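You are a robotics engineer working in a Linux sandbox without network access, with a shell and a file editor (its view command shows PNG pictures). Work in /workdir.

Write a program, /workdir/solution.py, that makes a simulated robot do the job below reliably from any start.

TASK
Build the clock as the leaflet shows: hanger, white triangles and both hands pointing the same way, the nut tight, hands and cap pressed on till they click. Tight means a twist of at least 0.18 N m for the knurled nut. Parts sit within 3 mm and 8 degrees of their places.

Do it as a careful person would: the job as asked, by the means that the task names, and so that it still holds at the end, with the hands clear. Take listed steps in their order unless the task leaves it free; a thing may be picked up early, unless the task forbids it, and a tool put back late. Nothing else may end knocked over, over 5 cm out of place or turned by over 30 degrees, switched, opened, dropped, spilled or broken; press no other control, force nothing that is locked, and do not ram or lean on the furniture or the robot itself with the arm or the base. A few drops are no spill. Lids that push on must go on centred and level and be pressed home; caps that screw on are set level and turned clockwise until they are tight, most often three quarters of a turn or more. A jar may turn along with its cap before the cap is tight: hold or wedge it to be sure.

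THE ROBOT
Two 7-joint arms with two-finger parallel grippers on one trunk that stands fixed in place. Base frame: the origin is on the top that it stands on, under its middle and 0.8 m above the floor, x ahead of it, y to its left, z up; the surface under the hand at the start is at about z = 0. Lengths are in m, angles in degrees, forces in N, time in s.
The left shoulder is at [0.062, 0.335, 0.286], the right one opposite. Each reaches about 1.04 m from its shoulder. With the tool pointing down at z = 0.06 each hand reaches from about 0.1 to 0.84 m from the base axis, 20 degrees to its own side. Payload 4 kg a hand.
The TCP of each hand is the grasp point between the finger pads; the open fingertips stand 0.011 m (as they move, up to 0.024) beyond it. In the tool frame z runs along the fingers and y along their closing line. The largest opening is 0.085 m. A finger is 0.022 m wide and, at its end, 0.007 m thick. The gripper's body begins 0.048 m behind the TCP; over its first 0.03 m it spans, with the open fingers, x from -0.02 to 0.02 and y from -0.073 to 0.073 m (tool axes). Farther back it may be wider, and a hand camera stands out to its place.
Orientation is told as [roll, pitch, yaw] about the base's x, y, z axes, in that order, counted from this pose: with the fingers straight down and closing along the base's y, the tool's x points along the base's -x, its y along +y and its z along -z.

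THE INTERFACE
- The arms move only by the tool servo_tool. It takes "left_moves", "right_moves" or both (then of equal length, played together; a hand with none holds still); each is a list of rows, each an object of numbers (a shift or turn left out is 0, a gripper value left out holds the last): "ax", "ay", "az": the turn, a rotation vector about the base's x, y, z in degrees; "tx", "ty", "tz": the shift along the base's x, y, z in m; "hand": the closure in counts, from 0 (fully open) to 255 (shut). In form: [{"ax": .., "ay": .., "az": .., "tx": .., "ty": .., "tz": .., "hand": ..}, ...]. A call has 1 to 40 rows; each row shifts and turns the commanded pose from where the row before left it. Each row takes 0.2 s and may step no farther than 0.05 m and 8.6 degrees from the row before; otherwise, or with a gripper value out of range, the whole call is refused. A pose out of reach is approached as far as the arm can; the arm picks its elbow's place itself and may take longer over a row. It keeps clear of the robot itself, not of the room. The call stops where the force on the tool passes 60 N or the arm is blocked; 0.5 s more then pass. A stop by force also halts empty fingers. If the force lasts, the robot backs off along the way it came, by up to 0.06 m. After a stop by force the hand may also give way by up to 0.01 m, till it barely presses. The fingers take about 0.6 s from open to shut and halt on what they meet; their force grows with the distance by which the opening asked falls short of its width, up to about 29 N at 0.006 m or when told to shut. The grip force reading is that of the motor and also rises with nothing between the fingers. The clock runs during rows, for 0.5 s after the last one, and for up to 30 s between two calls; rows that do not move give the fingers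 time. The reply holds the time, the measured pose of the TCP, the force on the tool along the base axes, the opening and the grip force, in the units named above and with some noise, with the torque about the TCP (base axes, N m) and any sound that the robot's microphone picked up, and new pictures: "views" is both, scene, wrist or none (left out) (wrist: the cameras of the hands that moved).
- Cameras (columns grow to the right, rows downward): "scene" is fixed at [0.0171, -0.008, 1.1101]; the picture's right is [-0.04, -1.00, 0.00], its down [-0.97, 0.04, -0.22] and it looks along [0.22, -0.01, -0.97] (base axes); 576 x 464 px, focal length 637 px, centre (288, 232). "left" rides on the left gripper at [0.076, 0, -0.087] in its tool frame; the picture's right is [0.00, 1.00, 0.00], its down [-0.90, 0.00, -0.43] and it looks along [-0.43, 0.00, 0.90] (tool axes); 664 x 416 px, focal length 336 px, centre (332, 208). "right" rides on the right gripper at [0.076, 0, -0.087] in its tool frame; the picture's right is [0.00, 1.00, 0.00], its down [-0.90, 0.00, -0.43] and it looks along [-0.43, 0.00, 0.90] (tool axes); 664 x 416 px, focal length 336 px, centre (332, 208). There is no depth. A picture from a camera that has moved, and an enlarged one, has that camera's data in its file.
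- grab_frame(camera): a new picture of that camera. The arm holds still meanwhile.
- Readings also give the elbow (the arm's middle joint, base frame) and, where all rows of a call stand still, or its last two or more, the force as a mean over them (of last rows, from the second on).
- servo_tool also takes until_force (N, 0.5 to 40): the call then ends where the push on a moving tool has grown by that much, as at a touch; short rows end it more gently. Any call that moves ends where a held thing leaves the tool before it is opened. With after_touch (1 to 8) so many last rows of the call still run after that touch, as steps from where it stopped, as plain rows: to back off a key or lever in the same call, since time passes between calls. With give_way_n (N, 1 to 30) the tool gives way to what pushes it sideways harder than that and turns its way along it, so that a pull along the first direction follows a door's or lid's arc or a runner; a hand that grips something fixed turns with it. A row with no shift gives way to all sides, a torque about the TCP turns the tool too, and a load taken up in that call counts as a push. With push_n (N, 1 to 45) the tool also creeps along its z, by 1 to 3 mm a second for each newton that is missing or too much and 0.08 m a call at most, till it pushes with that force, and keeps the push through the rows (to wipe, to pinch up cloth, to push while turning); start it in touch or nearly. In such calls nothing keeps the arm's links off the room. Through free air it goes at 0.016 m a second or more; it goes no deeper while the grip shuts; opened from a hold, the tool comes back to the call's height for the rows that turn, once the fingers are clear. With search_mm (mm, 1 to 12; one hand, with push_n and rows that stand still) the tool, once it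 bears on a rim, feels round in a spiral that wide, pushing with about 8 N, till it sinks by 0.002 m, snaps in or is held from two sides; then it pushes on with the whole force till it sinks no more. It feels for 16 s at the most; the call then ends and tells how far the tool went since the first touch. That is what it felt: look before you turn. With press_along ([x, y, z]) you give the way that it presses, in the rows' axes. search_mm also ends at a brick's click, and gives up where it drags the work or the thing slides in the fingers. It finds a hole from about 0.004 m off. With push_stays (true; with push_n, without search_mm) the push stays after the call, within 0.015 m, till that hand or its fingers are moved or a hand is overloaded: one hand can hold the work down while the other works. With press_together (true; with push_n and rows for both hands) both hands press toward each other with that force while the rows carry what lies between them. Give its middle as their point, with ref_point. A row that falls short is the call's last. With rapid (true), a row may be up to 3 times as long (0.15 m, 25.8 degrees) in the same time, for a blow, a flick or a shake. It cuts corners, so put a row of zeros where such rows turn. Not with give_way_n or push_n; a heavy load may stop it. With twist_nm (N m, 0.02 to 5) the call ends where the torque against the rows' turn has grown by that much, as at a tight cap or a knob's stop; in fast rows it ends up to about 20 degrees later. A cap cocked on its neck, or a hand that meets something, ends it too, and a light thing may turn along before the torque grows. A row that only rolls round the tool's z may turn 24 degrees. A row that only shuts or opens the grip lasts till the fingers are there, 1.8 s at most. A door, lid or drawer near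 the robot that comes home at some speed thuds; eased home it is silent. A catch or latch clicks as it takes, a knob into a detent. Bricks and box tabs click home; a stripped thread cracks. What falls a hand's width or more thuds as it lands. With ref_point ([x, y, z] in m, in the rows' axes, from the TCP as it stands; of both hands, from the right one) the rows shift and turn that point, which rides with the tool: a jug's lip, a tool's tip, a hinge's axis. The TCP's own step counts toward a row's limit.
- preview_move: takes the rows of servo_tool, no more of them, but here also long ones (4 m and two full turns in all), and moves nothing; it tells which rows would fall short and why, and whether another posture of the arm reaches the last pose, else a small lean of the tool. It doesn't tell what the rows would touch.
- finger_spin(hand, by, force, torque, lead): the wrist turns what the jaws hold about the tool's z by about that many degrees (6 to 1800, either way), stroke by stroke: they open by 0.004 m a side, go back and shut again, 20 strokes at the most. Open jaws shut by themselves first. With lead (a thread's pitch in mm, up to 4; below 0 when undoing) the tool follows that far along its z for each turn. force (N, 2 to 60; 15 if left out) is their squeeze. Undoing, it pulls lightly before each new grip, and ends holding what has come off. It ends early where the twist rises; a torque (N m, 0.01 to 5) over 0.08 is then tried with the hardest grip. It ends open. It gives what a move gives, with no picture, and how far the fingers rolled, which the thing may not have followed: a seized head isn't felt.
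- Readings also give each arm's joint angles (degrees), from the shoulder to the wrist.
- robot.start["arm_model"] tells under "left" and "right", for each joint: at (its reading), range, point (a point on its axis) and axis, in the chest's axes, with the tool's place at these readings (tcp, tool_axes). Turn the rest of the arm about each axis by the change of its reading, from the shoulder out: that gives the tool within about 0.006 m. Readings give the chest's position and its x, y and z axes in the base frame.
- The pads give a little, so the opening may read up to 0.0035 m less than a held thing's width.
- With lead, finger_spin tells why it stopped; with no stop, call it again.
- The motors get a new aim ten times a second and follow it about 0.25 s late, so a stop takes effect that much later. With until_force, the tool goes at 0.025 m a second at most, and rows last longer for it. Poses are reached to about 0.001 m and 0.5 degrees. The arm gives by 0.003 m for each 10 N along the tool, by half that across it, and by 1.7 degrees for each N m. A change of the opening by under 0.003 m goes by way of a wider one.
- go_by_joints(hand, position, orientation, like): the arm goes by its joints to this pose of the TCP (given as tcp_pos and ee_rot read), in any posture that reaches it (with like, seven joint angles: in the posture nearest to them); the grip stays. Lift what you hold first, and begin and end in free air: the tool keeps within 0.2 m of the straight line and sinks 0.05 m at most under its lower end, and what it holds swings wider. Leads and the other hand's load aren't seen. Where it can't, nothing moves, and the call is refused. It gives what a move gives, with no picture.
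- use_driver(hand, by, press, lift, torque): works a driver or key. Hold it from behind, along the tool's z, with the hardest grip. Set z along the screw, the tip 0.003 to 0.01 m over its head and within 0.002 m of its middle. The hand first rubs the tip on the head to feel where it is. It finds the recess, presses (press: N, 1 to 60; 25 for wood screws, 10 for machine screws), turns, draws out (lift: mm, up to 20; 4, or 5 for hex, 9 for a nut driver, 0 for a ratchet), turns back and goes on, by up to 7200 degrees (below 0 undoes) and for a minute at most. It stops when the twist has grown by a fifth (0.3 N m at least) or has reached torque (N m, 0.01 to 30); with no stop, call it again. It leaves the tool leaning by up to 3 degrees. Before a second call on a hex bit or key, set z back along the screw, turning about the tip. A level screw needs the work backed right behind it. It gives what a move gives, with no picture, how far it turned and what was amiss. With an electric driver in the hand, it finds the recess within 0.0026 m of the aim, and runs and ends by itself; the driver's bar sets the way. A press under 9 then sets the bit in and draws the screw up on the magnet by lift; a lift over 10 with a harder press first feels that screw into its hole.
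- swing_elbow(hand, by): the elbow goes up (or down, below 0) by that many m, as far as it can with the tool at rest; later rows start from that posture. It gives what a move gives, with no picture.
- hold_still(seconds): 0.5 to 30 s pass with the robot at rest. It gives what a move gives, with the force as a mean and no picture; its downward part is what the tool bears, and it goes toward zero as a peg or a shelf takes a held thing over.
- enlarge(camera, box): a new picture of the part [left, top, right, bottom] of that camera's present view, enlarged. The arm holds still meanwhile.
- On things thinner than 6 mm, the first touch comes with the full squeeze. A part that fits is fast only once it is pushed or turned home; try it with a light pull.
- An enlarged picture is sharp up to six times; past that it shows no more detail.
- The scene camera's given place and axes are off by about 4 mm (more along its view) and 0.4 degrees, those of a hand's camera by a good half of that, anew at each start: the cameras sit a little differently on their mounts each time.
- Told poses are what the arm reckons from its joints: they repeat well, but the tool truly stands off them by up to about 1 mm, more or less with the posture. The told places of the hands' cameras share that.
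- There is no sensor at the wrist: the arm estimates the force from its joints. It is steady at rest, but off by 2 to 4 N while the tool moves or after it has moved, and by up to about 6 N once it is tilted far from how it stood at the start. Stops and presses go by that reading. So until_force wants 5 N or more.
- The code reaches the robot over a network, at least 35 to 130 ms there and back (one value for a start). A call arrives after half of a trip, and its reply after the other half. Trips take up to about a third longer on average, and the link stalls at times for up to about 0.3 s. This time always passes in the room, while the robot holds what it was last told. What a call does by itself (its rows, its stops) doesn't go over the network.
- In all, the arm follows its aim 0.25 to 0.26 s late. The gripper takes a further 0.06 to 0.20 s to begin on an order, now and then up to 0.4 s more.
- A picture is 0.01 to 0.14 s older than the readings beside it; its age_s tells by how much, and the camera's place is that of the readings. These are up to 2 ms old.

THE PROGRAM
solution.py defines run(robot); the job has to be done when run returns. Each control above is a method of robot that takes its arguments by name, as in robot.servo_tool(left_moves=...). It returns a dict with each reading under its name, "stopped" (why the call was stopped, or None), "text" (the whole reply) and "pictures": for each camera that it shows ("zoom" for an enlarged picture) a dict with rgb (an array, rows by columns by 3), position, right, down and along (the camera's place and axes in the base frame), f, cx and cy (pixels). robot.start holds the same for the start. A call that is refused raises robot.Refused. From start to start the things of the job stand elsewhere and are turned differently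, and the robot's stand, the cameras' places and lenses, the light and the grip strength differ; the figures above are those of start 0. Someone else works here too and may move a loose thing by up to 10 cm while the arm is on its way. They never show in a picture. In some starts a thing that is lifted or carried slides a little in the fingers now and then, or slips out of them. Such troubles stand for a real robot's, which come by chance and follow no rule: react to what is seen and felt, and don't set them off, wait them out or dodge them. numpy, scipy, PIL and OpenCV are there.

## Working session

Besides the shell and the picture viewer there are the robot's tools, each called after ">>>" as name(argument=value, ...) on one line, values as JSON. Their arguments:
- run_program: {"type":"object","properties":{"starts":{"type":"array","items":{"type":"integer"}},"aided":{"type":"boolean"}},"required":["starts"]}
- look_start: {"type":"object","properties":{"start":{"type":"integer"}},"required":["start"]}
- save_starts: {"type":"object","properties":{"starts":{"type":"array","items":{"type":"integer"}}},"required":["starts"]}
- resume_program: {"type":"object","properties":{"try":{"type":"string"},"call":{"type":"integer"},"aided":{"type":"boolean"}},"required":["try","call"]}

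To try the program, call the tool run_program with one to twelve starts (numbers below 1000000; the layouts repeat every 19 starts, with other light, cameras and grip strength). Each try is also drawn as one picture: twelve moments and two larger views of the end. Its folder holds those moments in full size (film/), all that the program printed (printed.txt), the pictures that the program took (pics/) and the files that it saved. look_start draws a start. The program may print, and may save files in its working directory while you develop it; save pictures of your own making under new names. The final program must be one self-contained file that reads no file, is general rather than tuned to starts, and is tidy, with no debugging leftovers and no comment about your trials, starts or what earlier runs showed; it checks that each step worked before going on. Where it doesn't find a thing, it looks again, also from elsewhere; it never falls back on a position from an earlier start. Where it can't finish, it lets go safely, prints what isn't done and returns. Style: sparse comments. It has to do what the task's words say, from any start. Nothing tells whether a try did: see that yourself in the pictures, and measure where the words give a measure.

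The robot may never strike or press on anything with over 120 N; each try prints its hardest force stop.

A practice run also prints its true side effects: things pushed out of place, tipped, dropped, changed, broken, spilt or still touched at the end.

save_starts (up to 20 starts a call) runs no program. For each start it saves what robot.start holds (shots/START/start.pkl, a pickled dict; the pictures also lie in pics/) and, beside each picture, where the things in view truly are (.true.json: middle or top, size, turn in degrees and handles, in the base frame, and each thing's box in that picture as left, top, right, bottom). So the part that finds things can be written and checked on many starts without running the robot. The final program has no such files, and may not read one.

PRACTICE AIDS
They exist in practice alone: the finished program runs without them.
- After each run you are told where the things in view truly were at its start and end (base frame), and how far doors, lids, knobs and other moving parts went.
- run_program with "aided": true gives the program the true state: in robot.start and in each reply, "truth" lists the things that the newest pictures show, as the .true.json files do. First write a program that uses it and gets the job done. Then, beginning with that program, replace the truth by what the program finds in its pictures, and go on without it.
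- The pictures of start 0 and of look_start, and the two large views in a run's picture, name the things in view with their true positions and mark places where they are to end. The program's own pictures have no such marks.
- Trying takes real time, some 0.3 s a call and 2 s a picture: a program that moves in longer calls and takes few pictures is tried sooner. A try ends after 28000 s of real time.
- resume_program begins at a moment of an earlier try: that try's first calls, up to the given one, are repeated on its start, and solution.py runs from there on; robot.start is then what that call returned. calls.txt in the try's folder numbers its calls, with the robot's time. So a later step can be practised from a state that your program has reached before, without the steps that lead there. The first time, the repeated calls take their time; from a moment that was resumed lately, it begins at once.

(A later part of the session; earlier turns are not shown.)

```bash
cd /workdir; cat src/b_kit.py src/c_arm.py
```

```text
# ---------------------------------------------------------------- the kit

BOARD_TOP, BLOCK_TOP, MOVEMENT_TOP, FACE_BOTTOM, FACE_TOP = .009, .017, .053, .059, .065


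@dataclass(eq=False)
class Kind:
    """A sort of part. Its origin is the bottom of its axis, and a blade or strap runs along its x."""
    name: str
    shape: Shape
    colours: tuple
    area: tuple  # of its patch of colour, mm2
    width: float
    height: float
    grip: tuple  # the heights between which the pads can take it
    tips: float  # the height that the fingertips go down to
    length: float = 0.0
    two_sided: bool = False

    middle = property(lambda self: self.height / 2 * Z)
    size = property(lambda self: max(self.width / 2, self.height / 2, self.length))

    @cached_property
    def points(self):
        turned = [np.c_[oval(r, r, n=12), np.full(12, z)] for r, z in self.shape.profile]
        flat = self.shape.lines[::4, :3]
        return np.concatenate([*turned, flat, flat * (1, 1, 0)])


def clock_hand(bore, root, knee, wide, tip):
    blade = plate([(0, -root), (knee, -wide), (tip, 0), (knee, wide), (0, root)], 0, 2)
    return Shape([(7.35, 0), (7.5, 9.5), (7.2, 10)], bore, [blade], rims=[(7.35, 0), (7.35, 10)])


HANGER = Kind('hanger', Shape(outlines=[outline([(-11.7, -11.8), (57.7, -11.8), (57.7, 11.8), (-11.7, 11.8)], 2),
                                        outline(oval(4.75, 4.75), 2), outline(oval(5.3, 5.3, (46, 0)), 2)]),
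              ('grey',), (700, 2300), .024, .002, (0, .002), -.002, .058, True)
RUBBER = Kind('rubber washer', Shape([(16.85, 0), (16.85, 4)], 4.6),
              ('red',), (350, 1400), .034, .004, (0, .004), -.0005, two_sided=True)
STEEL = Kind('steel washer', Shape([(10.7, 0), (10.7, 2)], rims=[(10.7, 2), (4.8, 2)]),
             ('grey',), (130, 600), .022, .002, (0, .002), -.003, two_sided=True)
NUT = Kind('knurled nut', Shape([(12.8, 0), (12.9, 8.5), (12.55, 9)], 4.35, rims=[(12.8, 0), (12.6, 9)]),
           ('gold', 'white'), (60, 1000), .025, .009, (0, .009), .0015, two_sided=True)
STUD = Kind('stud', Shape([(1.5, 0), (2.5, 2), (2.5, 6), (7, 6), (7, 14.6), (5.6, 16)]),
            ('grey', 'white'), (70, 420), .014, .016, (.006, .0146), .0075)
HOUR = Kind('hour hand', clock_hand(3.1, 2.05, 26.8, 5.9, 38),
            ('orange',), (70, 800), .015, .01, (0, .01), .003, .038)
MINUTE = Kind('minute hand', clock_hand(2, 2.8, 42, 4, 60),
              ('grey', 'white'), (110, 900), .015, .01, (0, .01), .003, .06)
CAP = Kind('cap', Shape([(6.5, 0), (6.5, 8), (5.2, 9.6), (3, 10.6), (0, 11)], rims=[(6.5, 0), (2, 0), (6.5, 8)]),
           ('gold',), (35, 330), .013, .011, (0, .008), .0015)
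LOOSE = {NUT: 1, STUD: 4, HOUR: 1, MINUTE: 1, CAP: 1}

SHAFT = [(4, 0), (4, 24.3), (2.8, 24.3), (2.8, 34.9), (2.1, 36), (1.6, 36), (1.6, 48.9), (.9, 50)]
MOVEMENT = Shape(SHAFT, outlines=[outline([(11.2, y - 5.05), (25.2, y), (11.2, y + 5.05)], .2) for y in (-19.6, 19.6)])
STUD_HOLES = [vec(.058, 0, 0), vec(0, -.088, 0), vec(-.058, 0, 0), vec(0, .088, 0)]
HOLE = Shape(outlines=[outline(oval(2.8, 2.8, n=20), 6)])
FACE = Shape(outlines=[outline(oval(72, 105, n=96), 4, step=5), outline([(30, -8.2), (48.5, 0), (30, 8.2)], 6.2)]
             + [outline(oval(2.8, 2.8, hole[:2] * 1000, 12), 6) for hole in STUD_HOLES])


def shaft_above(level, hub=False):
    """What still shows of the shaft when parts are stacked on it up to a height."""
    cut = (level - MOVEMENT_TOP) * 1000
    rest = [(r, z) for r, z in SHAFT if z > cut]
    return Shape([(rest[0][0], cut)] + rest, outlines=[outline(oval(7.35, 7.35), cut)] * hub, rims=rest)


def painted(view, kind):
    return np.any([view.colours[c] for c in kind.colours], 0)


def blobs(view, colours, area, extent, level):
    """Places of the patches of a colour whose area (mm2) and extent (m) lie within bounds."""
    found = []
    for colour in colours:
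        mask = (view.colours[colour] & (view.hidden == 0)).astype(np.uint8)
        mask = cv2.morphologyEx(mask, cv2.MORPH_OPEN, np.ones((2, 2), np.uint8))
        _, _, stats, centres = cv2.connectedComponentsWithStats(mask)
        for (_, _, w, h, count), centre in zip(stats[1:], centres[1:]):
            p = view.on_level(centre, level)
            scale = view.scale(p)
            if area[0] < count * (1000 / scale) ** 2 < area[1] and extent[0] < max(w, h) / scale < extent[1]:
                found.append(p)
    return found


def leanings(kind):
    tilts = {0: 1, 22: 6, 45: 10, 68: 12, 90: 12}
    if not kind.two_sided:
        tilts.update({135: 8, 180: 1})
    return [turn(turn(Z, 360 * i / n) @ Y, tilt) for tilt, n in tilts.items() for i in range(n)]


FREE = (8, 8, 8, 20, 20, 10)


def identify(view, kind, middle, radius):
    """The best pose of a part whose middle, or hub, lies within radius of a place."""
    within, shape = painted(view, kind), kind.shape
    if kind is HANGER:
        spins = [Pose(middle, turn(Z, a)) for a in range(0, 360, 6)]
        starts = [pose for _, pose in sweep(view, shape, spins, radius, .001, within)[:4]]
    else:
        poses = [Pose(middle - R @ kind.middle, R) for R in leanings(kind)]
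        starts = [pose for _, pose in sweep(view, shape.body(), poses[:1], radius, within=within)
                  + sweep(view, shape.body(), poses[1:], radius, within=within)[:5]]
        if kind.length:
            hubs = starts[:1] + [refine([view], shape.body(), pose, FREE).pose for pose in starts[1:4]]
            hubs += [hub @ Pose(kind.height * Z, turn(X, 180)) for hub in hubs]
            spun = [sweep(view, shape, [hub @ Pose(0 * Z, turn(Z, a)) for a in range(0, 360, 5)], .002, .0009, within)
                    for hub in hubs]
            starts = [pose for s in spun for _, pose in s[:1]]
    reaches = (2.5, 2, 1.5, 1, .6, .4, .25, .25) if kind.length else (1.2, .8, .6, .4, .25, .25)
    fits = [refine([view], shape, pose, FREE, reaches) for pose in starts]
    flat_bonus = .4 if kind is STEEL else .15
    best = max(fits, key=lambda fit: fit.gain + flat_bonus * abs(fit.gain) * (fit.pose.tilt < 10),
               default=Fit(Pose(middle)))
    return best if suits_colour(view, kind, best.pose) else Fit(best.pose)


def suits_colour(view, kind, pose):
    r = .38 * kind.width
    pixels = view.project(pose(np.c_[oval(r, r), np.full(28, .7 * kind.height)]))
    pixels = pixels[view.shows(pixels)]
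    return len(pixels) > 6 and view.sample(painted(view, kind).astype(np.float32), pixels[None]).mean() > .4

# ---------------------------------------------------------------- the arms

class Link:
    """The line to the robot; keeps the newest readings."""

    def __init__(self, robot):
        self.robot = robot
        self.readings = dict(robot.start)
        self.sounds = []

    def call(self, name, **arguments):
        reply = getattr(self.robot, name)(**arguments)
        if name != 'preview_move':
            self.readings.update(reply)
            self.sounds += re.findall(r'heard: ([^;\n]*)', reply['text'])
            if reply['stopped']: print('   stop', name, reply['stopped'][:110])  #dbg
        return reply

    def move_together(self, targets, step=.04, **options):
        """Straight lines for one or both arms; targets maps each arm to its place and orientation."""
        shifts = {arm: np.r_[p - arm.aim, turn_between(arm.aim_R, R)] for arm, (p, R) in targets.items()}
        n = max(max(math.ceil(norm(s[:3]) / step), math.ceil(norm(s[3:]) / 8), 1) for s in shifts.values())
        for first in range(0, n, 39):
            count = min(39, n - first)
            still = [{}] if first + count == n and not options else []
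            reply = self.call('servo_tool', **options, **{
                arm.name + '_moves': [row(s / n)] * count + still for arm, s in shifts.items()})
            if reply['stopped'] or 'out of reach' in reply['text']:
                for arm, s in shifts.items():
                    way = unit(s[:3])
                    on_line = "row's line" in (reply['stopped'] or '')
                    arm.aim = arm.aim + way * (way @ (arm.p - arm.aim)) if on_line else arm.p
                    arm.aim_R = arm.aim_R if on_line and norm(s[3:]) < .1 else arm.R
                return False, reply
        for arm, (p, R) in targets.items():
            arm.aim, arm.aim_R = np.array(p, float), R
        return True, reply


def row(shift):
    return dict(zip(('tx', 'ty', 'tz', 'ax', 'ay', 'az'), map(float, shift)))


class Arm:
    def __init__(self, link, name):
        self.link, self.name = link, name
        self.side = 1 if name == 'left' else -1
        model = link.readings['arm_model'][name]
        chest = np.array(link.readings['chest position'])
        self.at, self.range = np.array(model['at']), np.array(model['range'])
        self.points = np.array(model['point']) + chest
        self.axes = np.array([unit(np.array(a)) for a in model['axis']])
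        self.tcp, self.tool_axes = np.array(model['tcp']) + chest, np.array(model['tool_axes']).T
        _, self.upright, joints, axes = self.forward(np.zeros(7))
        self.signs = np.sign([a[1 if i % 2 else 2] for i, a in enumerate(axes)])
        self.shoulder = at_height(joints[0], joints[1][2])
        self.lengths = np.diff([*joints[1::2, 2], self.forward(np.zeros(7))[0][2]])
        self.mount, self.ground = np.zeros(6), None
        self.load, self.least_gap = np.zeros((0, 3)), 0
        self.parked = False
        self.sync()
        self.lens = View(link.readings['pictures'][name], self.mount)
        self.bracket = self.pose.inverse() @ self.lens.told

    p = property(lambda self: np.array(self.reading('tcp_pos')))
    q = property(lambda self: np.array(self.reading('joint angles')))
    gap = property(lambda self: self.reading('finger_gap'))
    force = property(lambda self: np.array(self.reading('ft_force')))
    R = property(lambda self: Rotation.from_euler('xyz', self.reading('ee_rot'), degrees=True).as_matrix() @ DOWN)
    pose = property(lambda self: Pose(self.p, self.R))

    def reading(self, key):
        return self.link.readings[f'{self.name}_{key}']

    def sync(self):
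        self.aim, self.aim_R = self.p, self.R

    def forward(self, q):
        R, t, joints, axes = np.eye(3), np.zeros(3), [], []
        for point, axis, change in zip(self.points, self.axes, q - self.at):
            joints.append(R @ point + t)
            axes.append(R @ axis)
            step = turn(axis, change)
            R, t = R @ step, t + R @ (point - step @ point)
        return R @ self.tcp + t, R @ self.tool_axes, np.array(joints), np.array(axes)

    def postures(self, p, R, swivels=(0, 20, -20, 45, -45)):
        """Joint angles that reach a pose, as (strain, angles), the easiest first."""
        upper, fore, hand = self.lengths
        wrist = p - hand * R[:, 2] - self.shoulder
        n, far = unit(wrist), norm(wrist)
        if not .2 < far < .71:
            return []
        along = (upper ** 2 - fore ** 2 + far ** 2) / (2 * far)
        found = []
        for swivel in swivels:
            elbow = n * along + turn(n, swivel) @ unit(Z - n * n[2]) * math.sqrt(upper ** 2 - along ** 2)
            s = 1 if elbow[:2] @ wrist[:2] >= 0 else -1
            a = [heading(s * elbow), s * angle(Z, elbow)]
            F = turn(Z, a[0]) @ turn(Y, a[1])
            forearm = F.T @ (wrist - elbow)
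            a += [heading(forearm), angle(Z, forearm)]
            M = (F @ turn(Z, a[2]) @ turn(Y, a[3])).T @ R @ self.upright.T
            s = 1 if M[0, 2] >= -.3 * abs(M[1, 2]) else -1
            a += [heading(s * M[:, 2]), s * angle(Z, M[:, 2]), heading(s * M[2] * [-1, 1, 1])]
            q = self.signs * a
            room = np.minimum(q - self.range[:, 0], self.range[:, 1] - q)
            if room.min() > 3:
                strain = abs(swivel) / 40 + np.sum(np.maximum(0, 20 - room)) / 20 + max(0, 18 - abs(q[5])) / 12
                found.append((strain, q))
        return sorted(found, key=lambda f: f[0])

    def line(self, p, R=None, step=.04, **options):
        R = self.aim_R if R is None else R
        return self.link.move_together({self: (p, R)}, step, **options)[0]

    def shift(self, by, **options):
        return self.line(self.aim + by, **options)

    def follow(self, poses):
        """Runs through the poses without stopping."""
        rows, p, R = [], self.aim, self.aim_R
        for pose in poses:
            shift = np.r_[pose.p - p, turn_between(R, pose.R)]
            n = max(math.ceil(norm(shift[:3]) / .04), math.ceil(norm(shift[3:]) / 8), 1)
            rows += [row(shift / n)] * n
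            p, R = pose.p, pose.R
        self.parked = False
        for first in range(0, len(rows), 40):
            reply = self.link.call('servo_tool', **{self.name + '_moves': rows[first:first + 40]})
            if reply['stopped'] or 'out of reach' in reply['text']:
                print('   follow', re.findall(r'.{60}out of reach.{100}', reply['text']))  #dbg
                self.sync()
                return False
        self.aim, self.aim_R = p, R
        return True

    def can_go(self, p):
        reply = self.link.call('preview_move', **{self.name + '_moves': [row(p - self.aim)]})
        if 'fall short' in reply['text']: print('   short', reply['text'][:200])  #dbg
        return 'fall short' not in reply['text']

    def swing(self, p, R, q):
        angles = Rotation.from_matrix(R @ DOWN).as_euler('xyz', degrees=True)
        try:
            reply = self.link.call('go_by_joints', hand=self.name, position=list(map(float, p)),
                                   orientation=list(map(float, angles)), like=list(map(float, q)))
        except self.link.robot.Refused as refusal:
            print('   refused', refusal)  #dbg
            return False
        self.parked = False
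        if reply['stopped'] or norm(self.p - p) > .004:
            self.sync()
            return False
        self.aim, self.aim_R = np.array(p, float), R
        return True

    def set_gap(self, gap):
        self.link.call('servo_tool', **{self.name + '_moves': [{'hand': counts(gap)}]})


    def touch_down(self, by, force=6):
        """Moves on until something is met; True if it was. The force estimate wanders, so a touch is felt twice."""
        end, before = self.aim + by, self.force
        for _ in range(3):
            if self.line(end, until_force=force):
                return False
            self.link.call('hold_still', seconds=.5)
            if (before - self.force) @ unit(by) > .4 * force:
                break
        return True

    def look(self, at=None, span=.06):
        """A picture from the hand's camera; given a place, enlarged to show about span metres round it."""
        if at is None:
            picture = self.link.call('grab_frame', camera=self.name)['pictures'][self.name]
        else:
            wide = self.lens
            wide.told = self.pose @ self.bracket
            wide.set_mount(self.mount)
            size = vec(*wide.hidden.shape[::-1])
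            half = size / 2 / np.clip(size[1] / (span * wide.scale(at)), 1, 6)
            middle = np.clip(wide.project(at), half, size - half)
            box = [float(v) for v in (*(middle - half), *(middle + half))]
            picture = self.link.call('enlarge', camera=self.name, box=box)['pictures']['zoom']
        return View(picture, self.mount, self.ground)


def creep(targets, way=-Z, steps=(.006, .003, 0)):
    """Brings each arm to its pose in short steps along a way, taking out the sideways error as it goes."""
    fixes = {arm: np.zeros(3) for arm in targets}
    for back in steps:
        for arm in targets:
            arm.parked = False
        aims = {arm: (pose.p - way * back + fixes[arm], pose.R) for arm, pose in targets.items()}
        if not arm.link.move_together(aims)[0]:
            return False
        for arm, pose in targets.items():
            error = pose.p - arm.p
            fixes[arm] += .8 * (error - way * (error @ way))
    return True


def taper(x0, x1, inner, outer0, outer1, near, far, step):
    """Points on a box that widens in y from near to far, which count back from the fingertips."""
    ticks = [np.linspace(0, 1, math.ceil(size / step) + 1) for size in (x1 - x0, outer1 - inner, far - near)]
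    grid = np.stack(np.meshgrid(*ticks), -1).reshape(-1, 3)
    u, v, w = grid[(grid % 1 == 0).any(1)].T
    return np.c_[x0 + u * (x1 - x0), inner + v * (outer0 + w * (outer1 - outer0) - inner), -near - w * (far - near)]


@cache
def finger_links(gap):
    g = gap / 2
    links = [taper(-.011, .011, g, g + .007, g + .007, 0, .019, .006),
             taper(-.0135, .0135, g, g + .007, g + .02, .019, .038, .009),
             taper(-.0195, .0195, g, g + .02, g + .032, .038, .058, .012)]
    return [link * (1, side, 1) + tip_length(gap) * Z for link in links for side in (1, -1)]


@cache
def gripper(gap):
    """Points on the hand, its camera and its wrist in the tool's axes, and the room that each should have."""
    body = [taper(x0, x1, -y, y, y, near, far, far / 7) + tip_length(gap) * Z for x0, x1, y, near, far in (
        (-.0195, .0195, .066, .066, .1), (-.0375, .0375, .05, .1, .15), (.035, .095, .03, .095, .135),
        (-.042, .042, .042, .15, .33))]
    points = np.concatenate(finger_links(gap) + body)
    return points, np.minimum(.0007 + .05 * (tip_length(gap) - points[:, 2]), .012)
```

```bash
cd /workdir; cat src/d_bench.py
```

```text
# ---------------------------------------------------------------- what stands on the bench

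@dataclass
class Solid:
    """A box, or if round an upright oval cylinder."""
    pose: Pose
    half: np.ndarray
    round: bool = False

    def distance(self, points):
        local = np.abs(self.pose.local(points))
        over = local - self.half
        if self.round:
            k, slope = (np.hypot(*(local[:, :2] / self.half[:2] ** n).T) + 1e-9 for n in (1, 2))
            over = np.c_[k * (k - 1) / slope, over[:, 2]]
        return np.linalg.norm(np.maximum(over, 0), axis=1) + np.minimum(over.max(1), 0)


def block(frame, x, y, half_x, half_y, bottom, top, round=False):
    return Solid(frame @ Pose(vec(x, y, (bottom + top) / 2)), vec(half_x, half_y, (top - bottom) / 2), round)


def distance(solids, points):
    return np.min([s.distance(points) for s in solids] + [np.ones(len(points))], 0)


BASE = Pose(np.zeros(3))
TABLE = block(BASE, 0, 0, 2, 2, -1, 0)
MAST = [block(BASE, 0, 0, .053, .053, 0, .09, True), block(BASE, -.01, 0, .087, .036, .075, .11),
        block(BASE, .012, 0, .035, .035, 0, 1.2, True)]


@dataclass(eq=False)
class Part:
    kind: Kind
    pose: Pose
    support: float = 1.0
    placed: bool = False

    middle = property(lambda self: self.pose(self.kind.middle))

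    def solids(self):
        kind, spare = self.kind, .001 if self.placed else .003
        r = kind.width / 2 + spare
        solids = [block(self.pose, 0, 0, r, r, 0, kind.height, True)]
        if kind.length:
            solids.append(block(self.pose, kind.length / 2, 0, kind.length / 2, .012 if kind is HANGER else .006, 0, .002))
        return solids


class Clutter:
    """Cups, pots and tools beside the board: space is free where some picture shows bare table behind it."""
    CORNER, CELL, SIZE = vec(.14, -.6, .004), .006, (76, 200, 16)

    def __init__(self):
        self.seen, self.free = np.zeros((2, *self.SIZE), bool)
        self.room = np.ones(self.SIZE, np.float32)

    def carve(self, view, board):
        cells = self.CORNER + self.CELL * np.moveaxis(np.indices(self.SIZE), 0, -1).reshape(-1, 3)
        bare = cv2.morphologyEx(view.colours['table'].astype(np.uint8), cv2.MORPH_OPEN, np.ones((3, 3), np.uint8))
        bare = cv2.morphologyEx(bare, cv2.MORPH_CLOSE, cv2.getStructuringElement(cv2.MORPH_ELLIPSE, (19, 19)))
        pixels = view.project(cells)
        shown = view.shows(pixels) & (board.distance(cells * (1, 1, 0)) > .004)
        u, v = pixels[shown].astype(int).T
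        self.seen.flat[shown] = True
        self.free.flat[np.flatnonzero(shown)[bare[v, u] > 0]] = True
        solid = np.logical_and.accumulate(self.seen & ~self.free, 2)
        self.room = (ndimage.distance_transform_edt(~solid) * self.CELL).astype(np.float32)

    def distance(self, points):
        cells = (points - self.CORNER) / self.CELL
        inside = np.clip(cells, 0, np.array(self.SIZE) - 1)
        return self.room[tuple(np.round(inside).astype(int).T)] + self.CELL * np.linalg.norm(cells - inside, axis=1)


class Bench:
    """The kit's board and all that is known to lie about; frame is the foot of the movement's shaft."""

    def __init__(self, frame):
        self.frame = frame
        self.face = frame @ Pose(vec(.065, .2, FACE_BOTTOM))
        self.face_home = False
        self.clutter = Clutter()
        self.parts = [Part(kind, frame @ Pose(vec(x, y, BLOCK_TOP), turn(Z, 90)))
                      for kind, x, y in ((HANGER, .118, -.058), (RUBBER, -.118, .08), (STEEL, -.118, .015))]

    board = property(lambda self: block(self.frame, 0, .05, .155, .26, -.01, BOARD_TOP))

    def seat(self, z):
        return self.frame @ Pose(z * Z)

    def floors(self):
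        """Surfaces whose height is known well, so that fingertips may come close."""
        return [TABLE, self.board] + [block(self.frame, *b, 0, BLOCK_TOP) for b in (
            (.118, -.035, .007, .03), (-.118, .08, .012, .014), (-.118, .015, .007, .014))]

    def fixtures(self, face=None):
        f, face = self.frame, face or self.face
        leaflet = f @ Pose(vec(.16, .06, 0), turn(Y, 23))
        return [block(f, 0, 0, .042, .064, 0, MOVEMENT_TOP), block(f, 0, 0, .004, .004, 0, .103, True),
                *(block(f, .0235, y, .0045, .0015, 0, .057) for y in (-.014, .014)),
                *(block(f, 0, y, .042, .007, 0, FACE_BOTTOM) for y in (-.057, .057)),
                *(block(f, x, -.175, .008, .008, 0, .019, True) for x in (-.06, -.01, .04, .09)),
                block(f, .065, .2, .028, .048, 0, FACE_BOTTOM), block(face, 0, 0, .072, .105, 0, .006, True),
                block(leaflet, .08, 0, .08, .22, 0, .295), *MAST]

    def things(self, but=None, face=None):
        return self.fixtures(face) + [s for part in self.parts if part is not but for s in part.solids()]

    def levels(self, p):
        """Heights at which something flat could lie at a place."""
        found = [] if self.board.distance(at_height(p, 0)[None])[0] < -.004 else [0]
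        for s in self.floors()[1:] + self.fixtures()[:-4]:
            if s.distance(at_height(p, s.pose.p[2])[None])[0] < .004:
                found.append(s.pose.p[2] + s.half[2])
        return found + [part.pose.p[2] + part.kind.height for part in self.parts
                        if part.placed and distance(part.solids(), at_height(p, part.middle[2])[None])[0] < .004]

    def loose(self, kind):
        return [part for part in self.parts if part.kind is kind and not part.placed]

    def could_lie_at(self, p):
        x, y, _ = self.frame.local(p)
        return -.04 < p[0] and abs(p[1]) < .52 and x < (.175 if abs(y - .06) < .21 else .24)

    def free_spots(self, size):
        """Level places with room round them, clear of the face both before and after it is fitted."""
        spots = self.frame(np.array([(x, y, BOARD_TOP) for x in np.arange(-.12, .121, .02)
                                     for y in np.arange(-.18, .281, .02)]))
        solids = self.things() + self.floors()[2:] + [block(pose, 0, 0, .085, .118, -.1, .1, True)
                                                      for pose in (self.seat(0), self.face)]
        room = distance(solids, spots + .005 * Z)
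        return [(spot, r) for spot, r in zip(spots, room) if r > size]


# ---------------------------------------------------------------- choosing a grip

@dataclass
class Grasp:
    arm: Arm
    pose: Pose
    opening: float
    direct: bool
    cost: float

    def back(self, by):
        return self.pose.p - by * self.pose.R[:, 2]

    @property
    def hover(self):
        return self.back(float(np.clip((.115 - self.pose.p[2]) / -self.pose.R[2, 2], .09, .18)))


def effort(arm, p, R):
    """The cost of bringing an arm to a pose, and the joint angles there."""
    options = [(strain + np.abs(q - arm.q)[:6].max() / 200 + abs(q[6] - arm.q[6]) / 500, q)
               for strain, q in arm.postures(p, R)]
    return min(options, key=lambda o: o[0], default=(math.inf, None))


def crowding(bench, solids, pose, opening, spared):
    """The cost of having the hand at a pose: infinite if it would touch a known thing, high if near the clutter."""
    points, room = gripper(opening)
    points = pose(points)
    spare = distance(solids, points) - room
    if spare.min() < 0 or (distance(bench.floors(), points) - room).min() < 0:
        return math.inf
    away = np.linalg.norm(points - spared, axis=1) > .022
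    clutter = (bench.clutter.distance(points) - room)[away].min()
    return max(0, 1 - spare.min() / .008) + 6 * np.clip(1 - clutter / .012, 0, 1.5)


def plan_grasp(bench, arms, part, goal=None, shunned=(), face=None):
    """The best way to take a part. A direct grip runs along its axis, fit for assembly; any other is for moving it."""
    kind, pose = part.kind, part.pose
    centre = pose(vec(.004 * (kind is HANGER), 0, np.mean(kind.grip)))
    solids = [s for s in bench.things(part, face) if s.distance(centre[None])[0] < .36]
    ways = []
    for spin in range(0, 360, 180 if kind is HANGER else 10):
        for lean in range(-165, 181, 15):
            R = pose.R @ tool(spin, lean)
            slant, askew = angle(-R[:, 2], Z), abs(R[2, 1])
            across = abs(math.sin(math.radians(spin))) if kind.length else 0
            if slant <= 71 and askew < (.3 if lean else .8):
                ways.append((slant / 60 + 3 * askew + across + (lean != 0) * (3 + abs(lean) / 50), spin, lean, R))
    best = None
    for cost, spin, lean, R in sorted(ways, key=lambda w: w[0]):
        if best and cost > best.cost:
            break
        if any(norm(p - centre) < .02 and norm(turn_between(R, bad)) < 25 for p, bad in shunned):
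            continue
        for opening in (kind.width + .013, kind.width + .007):
            grip = fit_fingers(bench, solids, kind, centre, R, round(opening, 4), lean)
            if grip:
                break
            cost += .7
        else:
            continue
        tool_pose, extra = grip
        eye = tool_pose(vec(.076, 0, -.13))
        hidden = distance(solids, np.linspace(centre + .01 * Z, eye, 30)).min() < 0
        for arm in arms:
            grasp = Grasp(arm, tool_pose, round(opening, 4), lean == 0, cost + extra + 2 * hidden)
            grasp.cost += effort(arm, grasp.hover, R)[0] + .4 * arm.parked - .8 * arm.side * centre[1]
            if lean == 0 and goal and kind.length and not arm.postures(goal.p + .03 * Z, goal.R @ tool(spin)):
                continue
            if grasp.cost < (best.cost if best else math.inf) and arm.postures(tool_pose.p, R):
                best = grasp
    return best


def fit_fingers(bench, solids, kind, centre, R, opening, lean):
    """Where on the pads the part should lie so that the hand clears everything: the tool's pose, and a cost."""
    deepest = .005 if lean else np.mean(kind.grip) - kind.tips
    shallowest = .0015 if lean else deepest - min(.0035, kind.grip[1] - kind.tips - .0011)
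    tip = tip_length(round(kind.width, 4))
    tips = gripper(opening)[0]
    tips = tips[tips[:, 2] > tips[:, 2].max() - .001]
    tips = np.r_[tips, tips * (1, kind.width / opening, 0) + tip * Z]
    options = sorted((abs(x) * 90 + (deepest - h) * 250, x, h) for x in (0, .003, .006, .0085)
                     for h in np.linspace(deepest, shallowest, 5))
    for cost, x, h in options:
        pose = Pose(centre - R @ vec(-x * np.sign(R[2, 0]), 0, tip - h), R)
        if distance(bench.floors(), pose(tips)).min() < .0007:
            continue
        cost += crowding(bench, solids, pose, opening, centre)
        way_out = np.linspace(centre + .012 * Z, centre - .07 * R[:, 2], 8)
        threaded = norm((centre - bench.frame.p)[:2]) < .008
        if cost < math.inf and (threaded or distance(solids, way_out).min() > min(kind.width / 2, .008)):
            return pose, cost
        if x == 0:
            break
    return None


def plan_set_down(bench, arm, kind, held):
    """The tool's pose for letting go of a part on a free spot, as near to upright as the hand can turn it."""
    opening = round(kind.width + .008, 4)
    points = gripper(opening)[0]
    stable = (0, 47, 90) if kind is STUD else (0, 90)
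    ways = []
    for lean in np.arange(-44, 68, .5):
        R = tool(0, lean)
        tilt = angle(R @ held.axis, Z)
        foot, hand = (held(kind.points) @ R[2]).min(), ((points @ R[2]) - gripper(opening)[1]).min()
        drop = max(0, foot - hand)
        tipping = kind is STUD and tilt < 20
        ways.append((tilt / 45 + min(abs(tilt - s) for s in stable) / 10 + drop / (.0005 if tipping else .004),
                     lean, min(foot, hand)))
    _, lean, low = min(ways)
    options = []
    for spot, room in bench.free_spots(.02):
        for yaw in range(0, 360, 30):
            R = tool(yaw, lean)
            p = at_height(spot - R @ held(kind.middle), spot[2] - low)
            options.append((norm(p - arm.p) * 3 + 40 * max(0, .05 - room) + angle(R[:, 0], arm.R[:, 0]) / 200, p, R))
    solids, best = bench.things(), (math.inf, None)
    for cost, p, R in sorted(options, key=lambda o: o[0]):
        if cost > best[0]:
            break
        part = Pose(p, R)(held(kind.points))
        on_board = bench.board.distance(part * (1, 1, 0) + (BOARD_TOP - .008) * Z).max() < -.005
        if on_board and distance(solids + bench.floors()[2:], part).min() > .008 and arm.postures(p, R):
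            cost += effort(arm, p + .1 * Z, R)[0] + crowding(bench, solids, Pose(p + .001 * Z, R), opening, p)
            best = min(best, (cost, Pose(p, R)), key=lambda b: b[0])
    return best[1]
```

```bash
cd /workdir; cat src/e_hands.py
```

```text
# ---------------------------------------------------------------- moving about, looking and handling

class Slipped(Exception):
    """The part is no longer between the fingers."""


class Hands:
    def __init__(self, robot):
        self.link = Link(robot)
        self.arms = [Arm(self.link, name) for name in ('left', 'right')]
        self.bench = None
        self.shunned = []

    def other(self, arm):
        return self.arms[arm is self.arms[0]]

    # moving

    def is_clear(self, arm, pose, solids):
        points = pose(np.r_[gripper(round(arm.gap, 2))[0][::3], arm.load])
        if self.bench is None:
            return points[:, 2].min() > .29
        return (points[:, 2].min() > .088 and distance(solids, points).min() > .014
                and self.bench.clutter.distance(points).min() > .02)

    def route(self, arm, goal, q):
        """The way the joints would take by turning evenly, raised or pushed out where something stands in it."""
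        start, solids = Pose(arm.aim, arm.aim_R), self.bench.things() if self.bench else []
        n = max(2, math.ceil(np.abs(q - arm.q).max() / 7), math.ceil(norm(goal.p - start.p) / .025))
        shares = np.linspace(0, 1, n + 1)
        path = [Pose(*arm.forward(arm.q + t * (q - arm.q))[:2]) for t in shares]
        misses = [np.r_[want.p - got.p, turn_between(got.R, want.R)] for want, got in ((start, path[0]), (goal, path[-1]))]
        fixes = [(1 - t) * misses[0] + t * misses[1] for t in shares]
        path = [Pose(pose.p + fix[:3], turn(fix[3:]) @ pose.R) for pose, fix in zip(path, fixes)]
        detours = [way * k * .015 for way in (Z, X) for k in range(17)]
        lifts = np.array([next((d for d in detours if self.is_clear(arm, Pose(pose.p + d, pose.R), solids)), 0 * Z)
                          for pose in path])
        lifts = ndimage.uniform_filter1d(ndimage.maximum_filter1d(lifts, 5, 0), 3, 0)
        return [Pose(pose.p + lift, pose.R) for pose, lift in zip(path, lifts)] + [goal]

    def travel(self, arm, p, R):
        q = effort(arm, p, R)[1]
        if q is None:
            return False
        if arm.follow(self.route(arm, Pose(p, R), q)):
            return True
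        self.check_grip(arm)
        arm.line(at_height(arm.p, max(arm.p[2], .24)))
        above = at_height(p, max(p[2], .24))
        q = effort(arm, above, R)[1]
        arrived = q is not None and arm.swing(above, R, q) and arm.line(p)
        self.check_grip(arm)
        return arrived

    def perch(self, arm, p, yaws, lean=0):
        """Brings the hand to a place, turned whichever of the given ways is easiest."""
        turns = sorted((tool(yaw, lean) for yaw in yaws), key=lambda R: effort(arm, p, R)[0])
        return any(self.travel(arm, p, R) for R in turns[:3])

    def park(self, arm):
        if not arm.parked:
            arm.parked = self.perch(arm, vec(.19, .55 * arm.side, .34), arm.side * vec(150, 90, 30))

    def use(self, arm):
        self.park(self.other(arm))
        return arm

    def nearest_arm(self, p):
        return max(self.arms, key=lambda arm: arm.side * p[1] - .08 * arm.parked)

    def check_grip(self, arm):
        if len(arm.load) and arm.gap < arm.least_gap:
            raise Slipped

    # looking

    def look(self, arm, at=None, span=.06, under_face=False):
        view = arm.look(at, span)
        if arm.ground is None and at is None:
            arm.ground = view.table_tint
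        for link in finger_links(round(arm.gap, 3)):
            view.hide(arm.pose(link))
        if under_face:
            view.hide(self.bench.face(np.concatenate([np.c_[oval(.073, .106), np.full(28, z)] for z in (0, .006)])))
        return view

    def recognise(self, view, kind, middle, radius):
        """Finds a part in an enlarged picture; one that lies flat is put at the height of what it lies on."""
        fit = identify(view, kind, middle, radius)
        pose = fit.pose
        if kind.two_sided and pose.tilt > 90:
            pose = pose @ Pose(kind.height * Z, turn(X, 180))
        if not kind.length:
            pose = Pose(pose.p, align(Z, pose.axis))
        if fit.support < .4 or 10 < pose.tilt < (180 if kind.length else 170):
            centre = pose(kind.middle)
            return Fit(pose, fit.support * (centre[2] > -.008), fit.gain)
        R = pose.upright().R if pose.tilt < 90 else turn(X, 180)
        centre = pose(kind.middle)
        levels = self.bench.levels(centre) + self.bench.levels(pose(kind.length / 2 * X))
        level = min(levels, key=lambda z: abs(z + kind.height / 2 - centre[2]))
        centre = view.on_level(view.project(centre), level + kind.height / 2)
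        flat = refine([view], kind.shape, Pose(centre - R @ kind.middle, R), (3, 3, .1, 0, 0, 5 * bool(kind.length)))
        near = abs(centre[2] - pose(kind.middle)[2]) < .025 * norm(centre - view.camera.p) + .002
        return flat if near or flat.support > .85 * fit.support else Fit(pose, .85 * fit.support, fit.gain)

    def scan(self, arm, kinds, on_face=False):
        """Takes a wide picture, and an enlarged one of each patch in it that might be an unknown part."""
        bench, close_ups = self.bench, []
        view = self.look(arm, under_face=not on_face)
        for kind in sorted(kinds, key=lambda k: -k.size):
            extent = .4 * kind.length, 1.4 * (kind.length + kind.width + kind.height / 2)
            for p in blobs(view, kind.colours, kind.area, extent, .07 if on_face else .012):
                known = [s for part in bench.parts for s in part.solids()
                         if part.kind.size >= kind.size or part.kind not in LOOSE or part.placed]
                if not bench.could_lie_at(p) or distance(known + MAST, p[None])[0] < .005:
                    continue
                if on_face and norm((p - bench.frame.p)[:2]) > .11:
                    continue
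                close = next((c for at, c in close_ups if norm(at - p) < .01), None)
                if close is None:
                    close = self.look(arm, p, .085, not on_face)
                    close_ups.append((p, close))
                fit = self.recognise(close, kind, p, .008 + .55 * kind.length)
                print(f'   scan {kind.name} {p.round(3)} s{fit.support:.2f} g{fit.gain:.0f} t{fit.pose.tilt:.0f}')  #dbg
                if fit.support > .6 and fit.gain > 12:
                    self.note(Part(kind, fit.pose, fit.support))
        return view

    def note(self, part):
        """Enters a part in the list, in the stead of any loose one that was thought to be there."""
        self.bench.parts = [p for p in self.bench.parts
                            if p is not part and (p.placed or norm(p.middle - part.middle) > .008)] + [part]

    def missing(self, kind):
        return sum(part.kind is kind for part in self.bench.parts) < LOOSE.get(kind, 1)

    def search(self, kind, around):
        """Looks for a part that is not where it was, first close by and then all over the bench."""
        near = at_height(np.clip(around, (.2, -.4, 0), (self.bench.frame.p[0] + .1, .4, 1)), .27)
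        stands = [(near, yaw, False) for yaw in (0, 180)] + [(at_height(self.bench.frame.p, .25), 180, True)]
        stands += [(vec(x, y, .32), yaw, False) for y in sorted((-.3, -.1, .1, .3), key=lambda y: abs(y - around[1]))
                   for x, yaw in ((.19, 0), (.39, 180))]
        stands += [(self.bench.face(vec(x, y, .1)), yaw, False)
                   for x, y, yaw in ((-.1, 0, 0), (0, -.13, 90), (0, .13, -90), (.07, 0, 180))]
        for p, yaw, on_face in stands:
            arm = self.use(self.nearest_arm(p))
            arm.set_gap(.085)
            if self.perch(arm, p, (yaw, yaw + 25, yaw - 25), 8 * (yaw == 0)):
                self.scan(arm, [kind], on_face)
            if not self.missing(kind):
                return True
        return False

    def spot(self, arm, part):
        """A fresh look at a part from close by; False if it isn't there."""
        kind = part.kind
        view = self.look(arm, part.pose(kind.middle + kind.length / 3 * X), .045 + .8 * kind.length,
                         part.middle[2] < self.bench.face.p[2])
        fit = self.recognise(view, kind, part.middle, .016)
        print(f'   spot {kind.name} {fit.pose.p.round(4)} s{fit.support:.2f} t{fit.pose.tilt:.0f}')  #dbg
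        DEBUG('spot', view, kind.shape, fit)  #dbg
        if fit.support > .5:
            part.pose, part.support = fit.pose, fit.support
            self.note(part)
        return fit.support > .5

    def in_hand(self, arm, kind, held):
        """Where the part now sits in the tool's axes."""
        self.check_grip(arm)
        tool_pose = arm.pose
        view = arm.look(tool_pose(held(kind.middle + kind.length / 3 * X)), .04 + .7 * kind.length)
        pivot = Pose(held(kind.middle))
        swings = [turn(Y, a) @ turn(held.axis, b) for a in (0, -10, 10, -22, 22, -36, 36)
                  for b in ((0, -4, 4, -9, 9) if kind.length else (0,))]
        poses = [tool_pose @ Pose(pivot.p, R) @ pivot.inverse() @ held for R in swings]
        starts = sweep(view, kind.shape, poses[:1], .006) + sweep(view, kind.shape, poses[1:], .008)[:2]
        spin = 8 * bool(kind.length)
        steady = refine([view], kind.shape, starts[0][1], (4, .5, 1, 0, 0, spin), frame=tool_pose.R)
        free = max((refine([view], kind.shape, pose, (4, .5, 3, .5, 10, spin), frame=tool_pose.R) for _, pose in starts),
                   key=lambda fit: fit.gain)
        turned = angle(free.pose.axis, steady.pose.axis) > 3 and free.support > steady.support + .04
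        fit = free if turned else steady
        a, b = tool_pose.inverse() @ steady.pose, tool_pose.inverse() @ free.pose  #dbg
        print(f'   hand {kind.name} was {(held.p*1e3).round(1)} steady {(a.p*1e3).round(1)} s{steady.support:.2f} free {(b.p*1e3).round(1)} s{free.support:.2f} turn {angle(a.axis, b.axis):.1f} gap {arm.gap}')  #dbg
        DEBUG('hand', view, kind.shape, fit)  #dbg
        held = tool_pose.inverse() @ fit.pose if fit.support > .45 else held
        arm.load = held(kind.points)
        return held

    # handling

    def pick(self, part, goal=None):
        """Takes a part up. Returns the grasp and the part's pose in the tool, or None if it must be tried anew."""
        kind, grasp = part.kind, None
        for _ in range(4):
            before, grasp = grasp, plan_grasp(self.bench, self.arms, part, goal, self.shunned)
            if grasp is None:
                return self.make_room(part)
            arm = self.use(grasp.arm)
            print(f'  grasp {kind.name} {arm.name} cost {grasp.cost:.1f} direct {grasp.direct} slant {angle(-grasp.pose.axis, Z):.0f} yaw {grasp.pose.yaw:.0f} open {grasp.opening} p {grasp.pose.p.round(4)}')  #dbg
            if before and before.arm is arm and norm(turn_between(before.pose.R, grasp.pose.R)) < 25:
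                break
            arm.set_gap(grasp.opening)
            if not self.travel(arm, grasp.hover, grasp.pose.R):
                return self.shun(part, grasp)
            if not self.spot(arm, part):
                return self.miss(part, grasp)
        else:
            return None
        if grasp.opening != before.opening:
            arm.set_gap(grasp.opening)
        if not (arm.line(grasp.hover, grasp.pose.R) and arm.can_go(grasp.pose.p) and arm.line(grasp.back(.035))):
            arm.line(grasp.hover)
            return self.shun(part, grasp)
        planned = part.pose
        if not self.spot(arm, part) or norm(part.pose.p - planned.p) > .005 or angle(part.pose.axis, planned.axis) > 12:
            arm.line(grasp.hover)
            return None
        grasp.pose = part.pose @ planned.inverse() @ grasp.pose
        arm.line(grasp.back(.012), grasp.pose.R)
        way = grasp.pose.axis
        thin = kind.height < .005 and (arm.pose(tip_length(kind.width) * Z) + .012 * way - part.pose.p)[2] > kind.tips + .002
        if arm.touch_down(way * (.015 if thin else .012), 7):
            if (grasp.pose.p - arm.p) @ way > .003:
                arm.line(grasp.hover)
                return self.shun(part, grasp)
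            arm.shift(-way * .0015)
        arm.set_gap(kind.width - (.004 if kind is STEEL else .007))
        held = arm.pose.inverse() @ part.pose
        axis = unit(held.axis * (1, 0, 1))
        R = align(held.axis, axis) @ held.R
        held = Pose(held(kind.middle) * (1, 0, 1) - R @ kind.middle, R)
        arm.load, arm.least_gap = held(kind.points), kind.width - (.0025 if kind is STEEL else .005)
        print(f'   gripped gap {arm.gap} force {arm.reading("grasp_force")} at {(arm.p - grasp.pose.p).round(4)}')  #dbg
        if not arm.least_gap < arm.gap < kind.width + .003:
            self.let_go(arm, grasp.opening, grasp.hover)
            return None
        self.bench.parts.remove(part)
        arm.line(grasp.back(.012), step=.006) and arm.line(grasp.hover, step=.03)
        return grasp, self.in_hand(arm, kind, held)

    def shun(self, part, grasp):
        print('  shun')  #dbg
        self.shunned.append((part.middle, grasp.pose.R))

    def miss(self, part, grasp):
        self.shun(part, grasp)
        self.bench.parts.remove(part)
        self.search(part.kind, part.middle)

    def make_room(self, part):
        """No grip is free: moves the nearest loose neighbour away, or lets the shunned grips be tried again."""
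        near = [p for p in self.bench.parts if p is not part and not p.placed and p.kind in LOOSE
                and distance(p.solids(), part.middle[None])[0] < .05
                and plan_grasp(self.bench, self.arms, p, shunned=self.shunned)]
        if near:
            self.move_aside(min(near, key=lambda p: distance(p.solids(), part.middle[None])[0]))
        elif self.shunned:
            self.shunned = []
        else:
            raise Failed(f'the {part.kind.name} lies where no hand can take it')

    def let_go(self, arm, gap, back_to):
        arm.load = arm.load[:0]
        arm.set_gap(gap)
        arm.line(arm.aim + .012 * unit(back_to - arm.aim), step=.006)
        arm.line(back_to)

    def set_down(self, arm, kind, held):
        pose = plan_set_down(self.bench, arm, kind, held)
        if pose is None or not self.travel(arm, pose.p + .1 * Z, pose.R):
            raise Failed(f'no free place for the {kind.name}')
        held_now = self.in_hand(arm, kind, held)
        sag = (pose(held(kind.points)) - pose(held_now(kind.points)))[:, 2].max()
        arm.line(pose.p + (.006 + max(sag, 0)) * Z, step=.03)
        self.check_grip(arm)
        if arm.touch_down(-(.009 + max(sag, 0)) * Z, 5):
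            arm.shift(.0013 * Z)
        self.note(Part(kind, arm.pose @ held_now))
        print(f'  set down {kind.name} {(arm.pose @ held_now).p.round(4)} tilt {(arm.pose @ held_now).tilt:.0f} short {(arm.p - pose.p)[2]:.4f}')  #dbg
        self.let_go(arm, kind.width + .012, arm.aim - .04 * pose.axis + .07 * Z)

    def recover(self, kind):
        """After a slip: looks for the part from where it fell."""
        arm = next(arm for arm in self.arms if len(arm.load))
        print(f'the {kind.name} slipped out of the {arm.name} hand')
        arm.load, fell = arm.load[:0], arm.p
        arm.sync()
        arm.line(at_height(arm.p, max(arm.p[2], .15)))
        self.search(kind, fell)

    def move_aside(self, part):
        try:
            if taken := self.pick(part):
                self.set_down(taken[0].arm, part.kind, taken[1])
        except Slipped:
            self.recover(part.kind)

    def fetch(self, kind, goal):
        """Gets a part into a hand, gripped along its axis; one that lies badly is first set down better."""
        for _ in range(12):
            if not self.bench.loose(kind) and not self.search(kind, goal.p):
                raise Failed(f'the {kind.name} is nowhere to be seen')
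            part = min(self.bench.loose(kind), key=lambda p: norm(p.middle - goal.p) + (p.support < .7))
            if taken := self.pick(part, goal):
                grasp, held = taken
                if grasp.direct:
                    return grasp.arm, held
                self.set_down(grasp.arm, kind, held)
        raise Failed(f'the {kind.name} could not be picked up')
```

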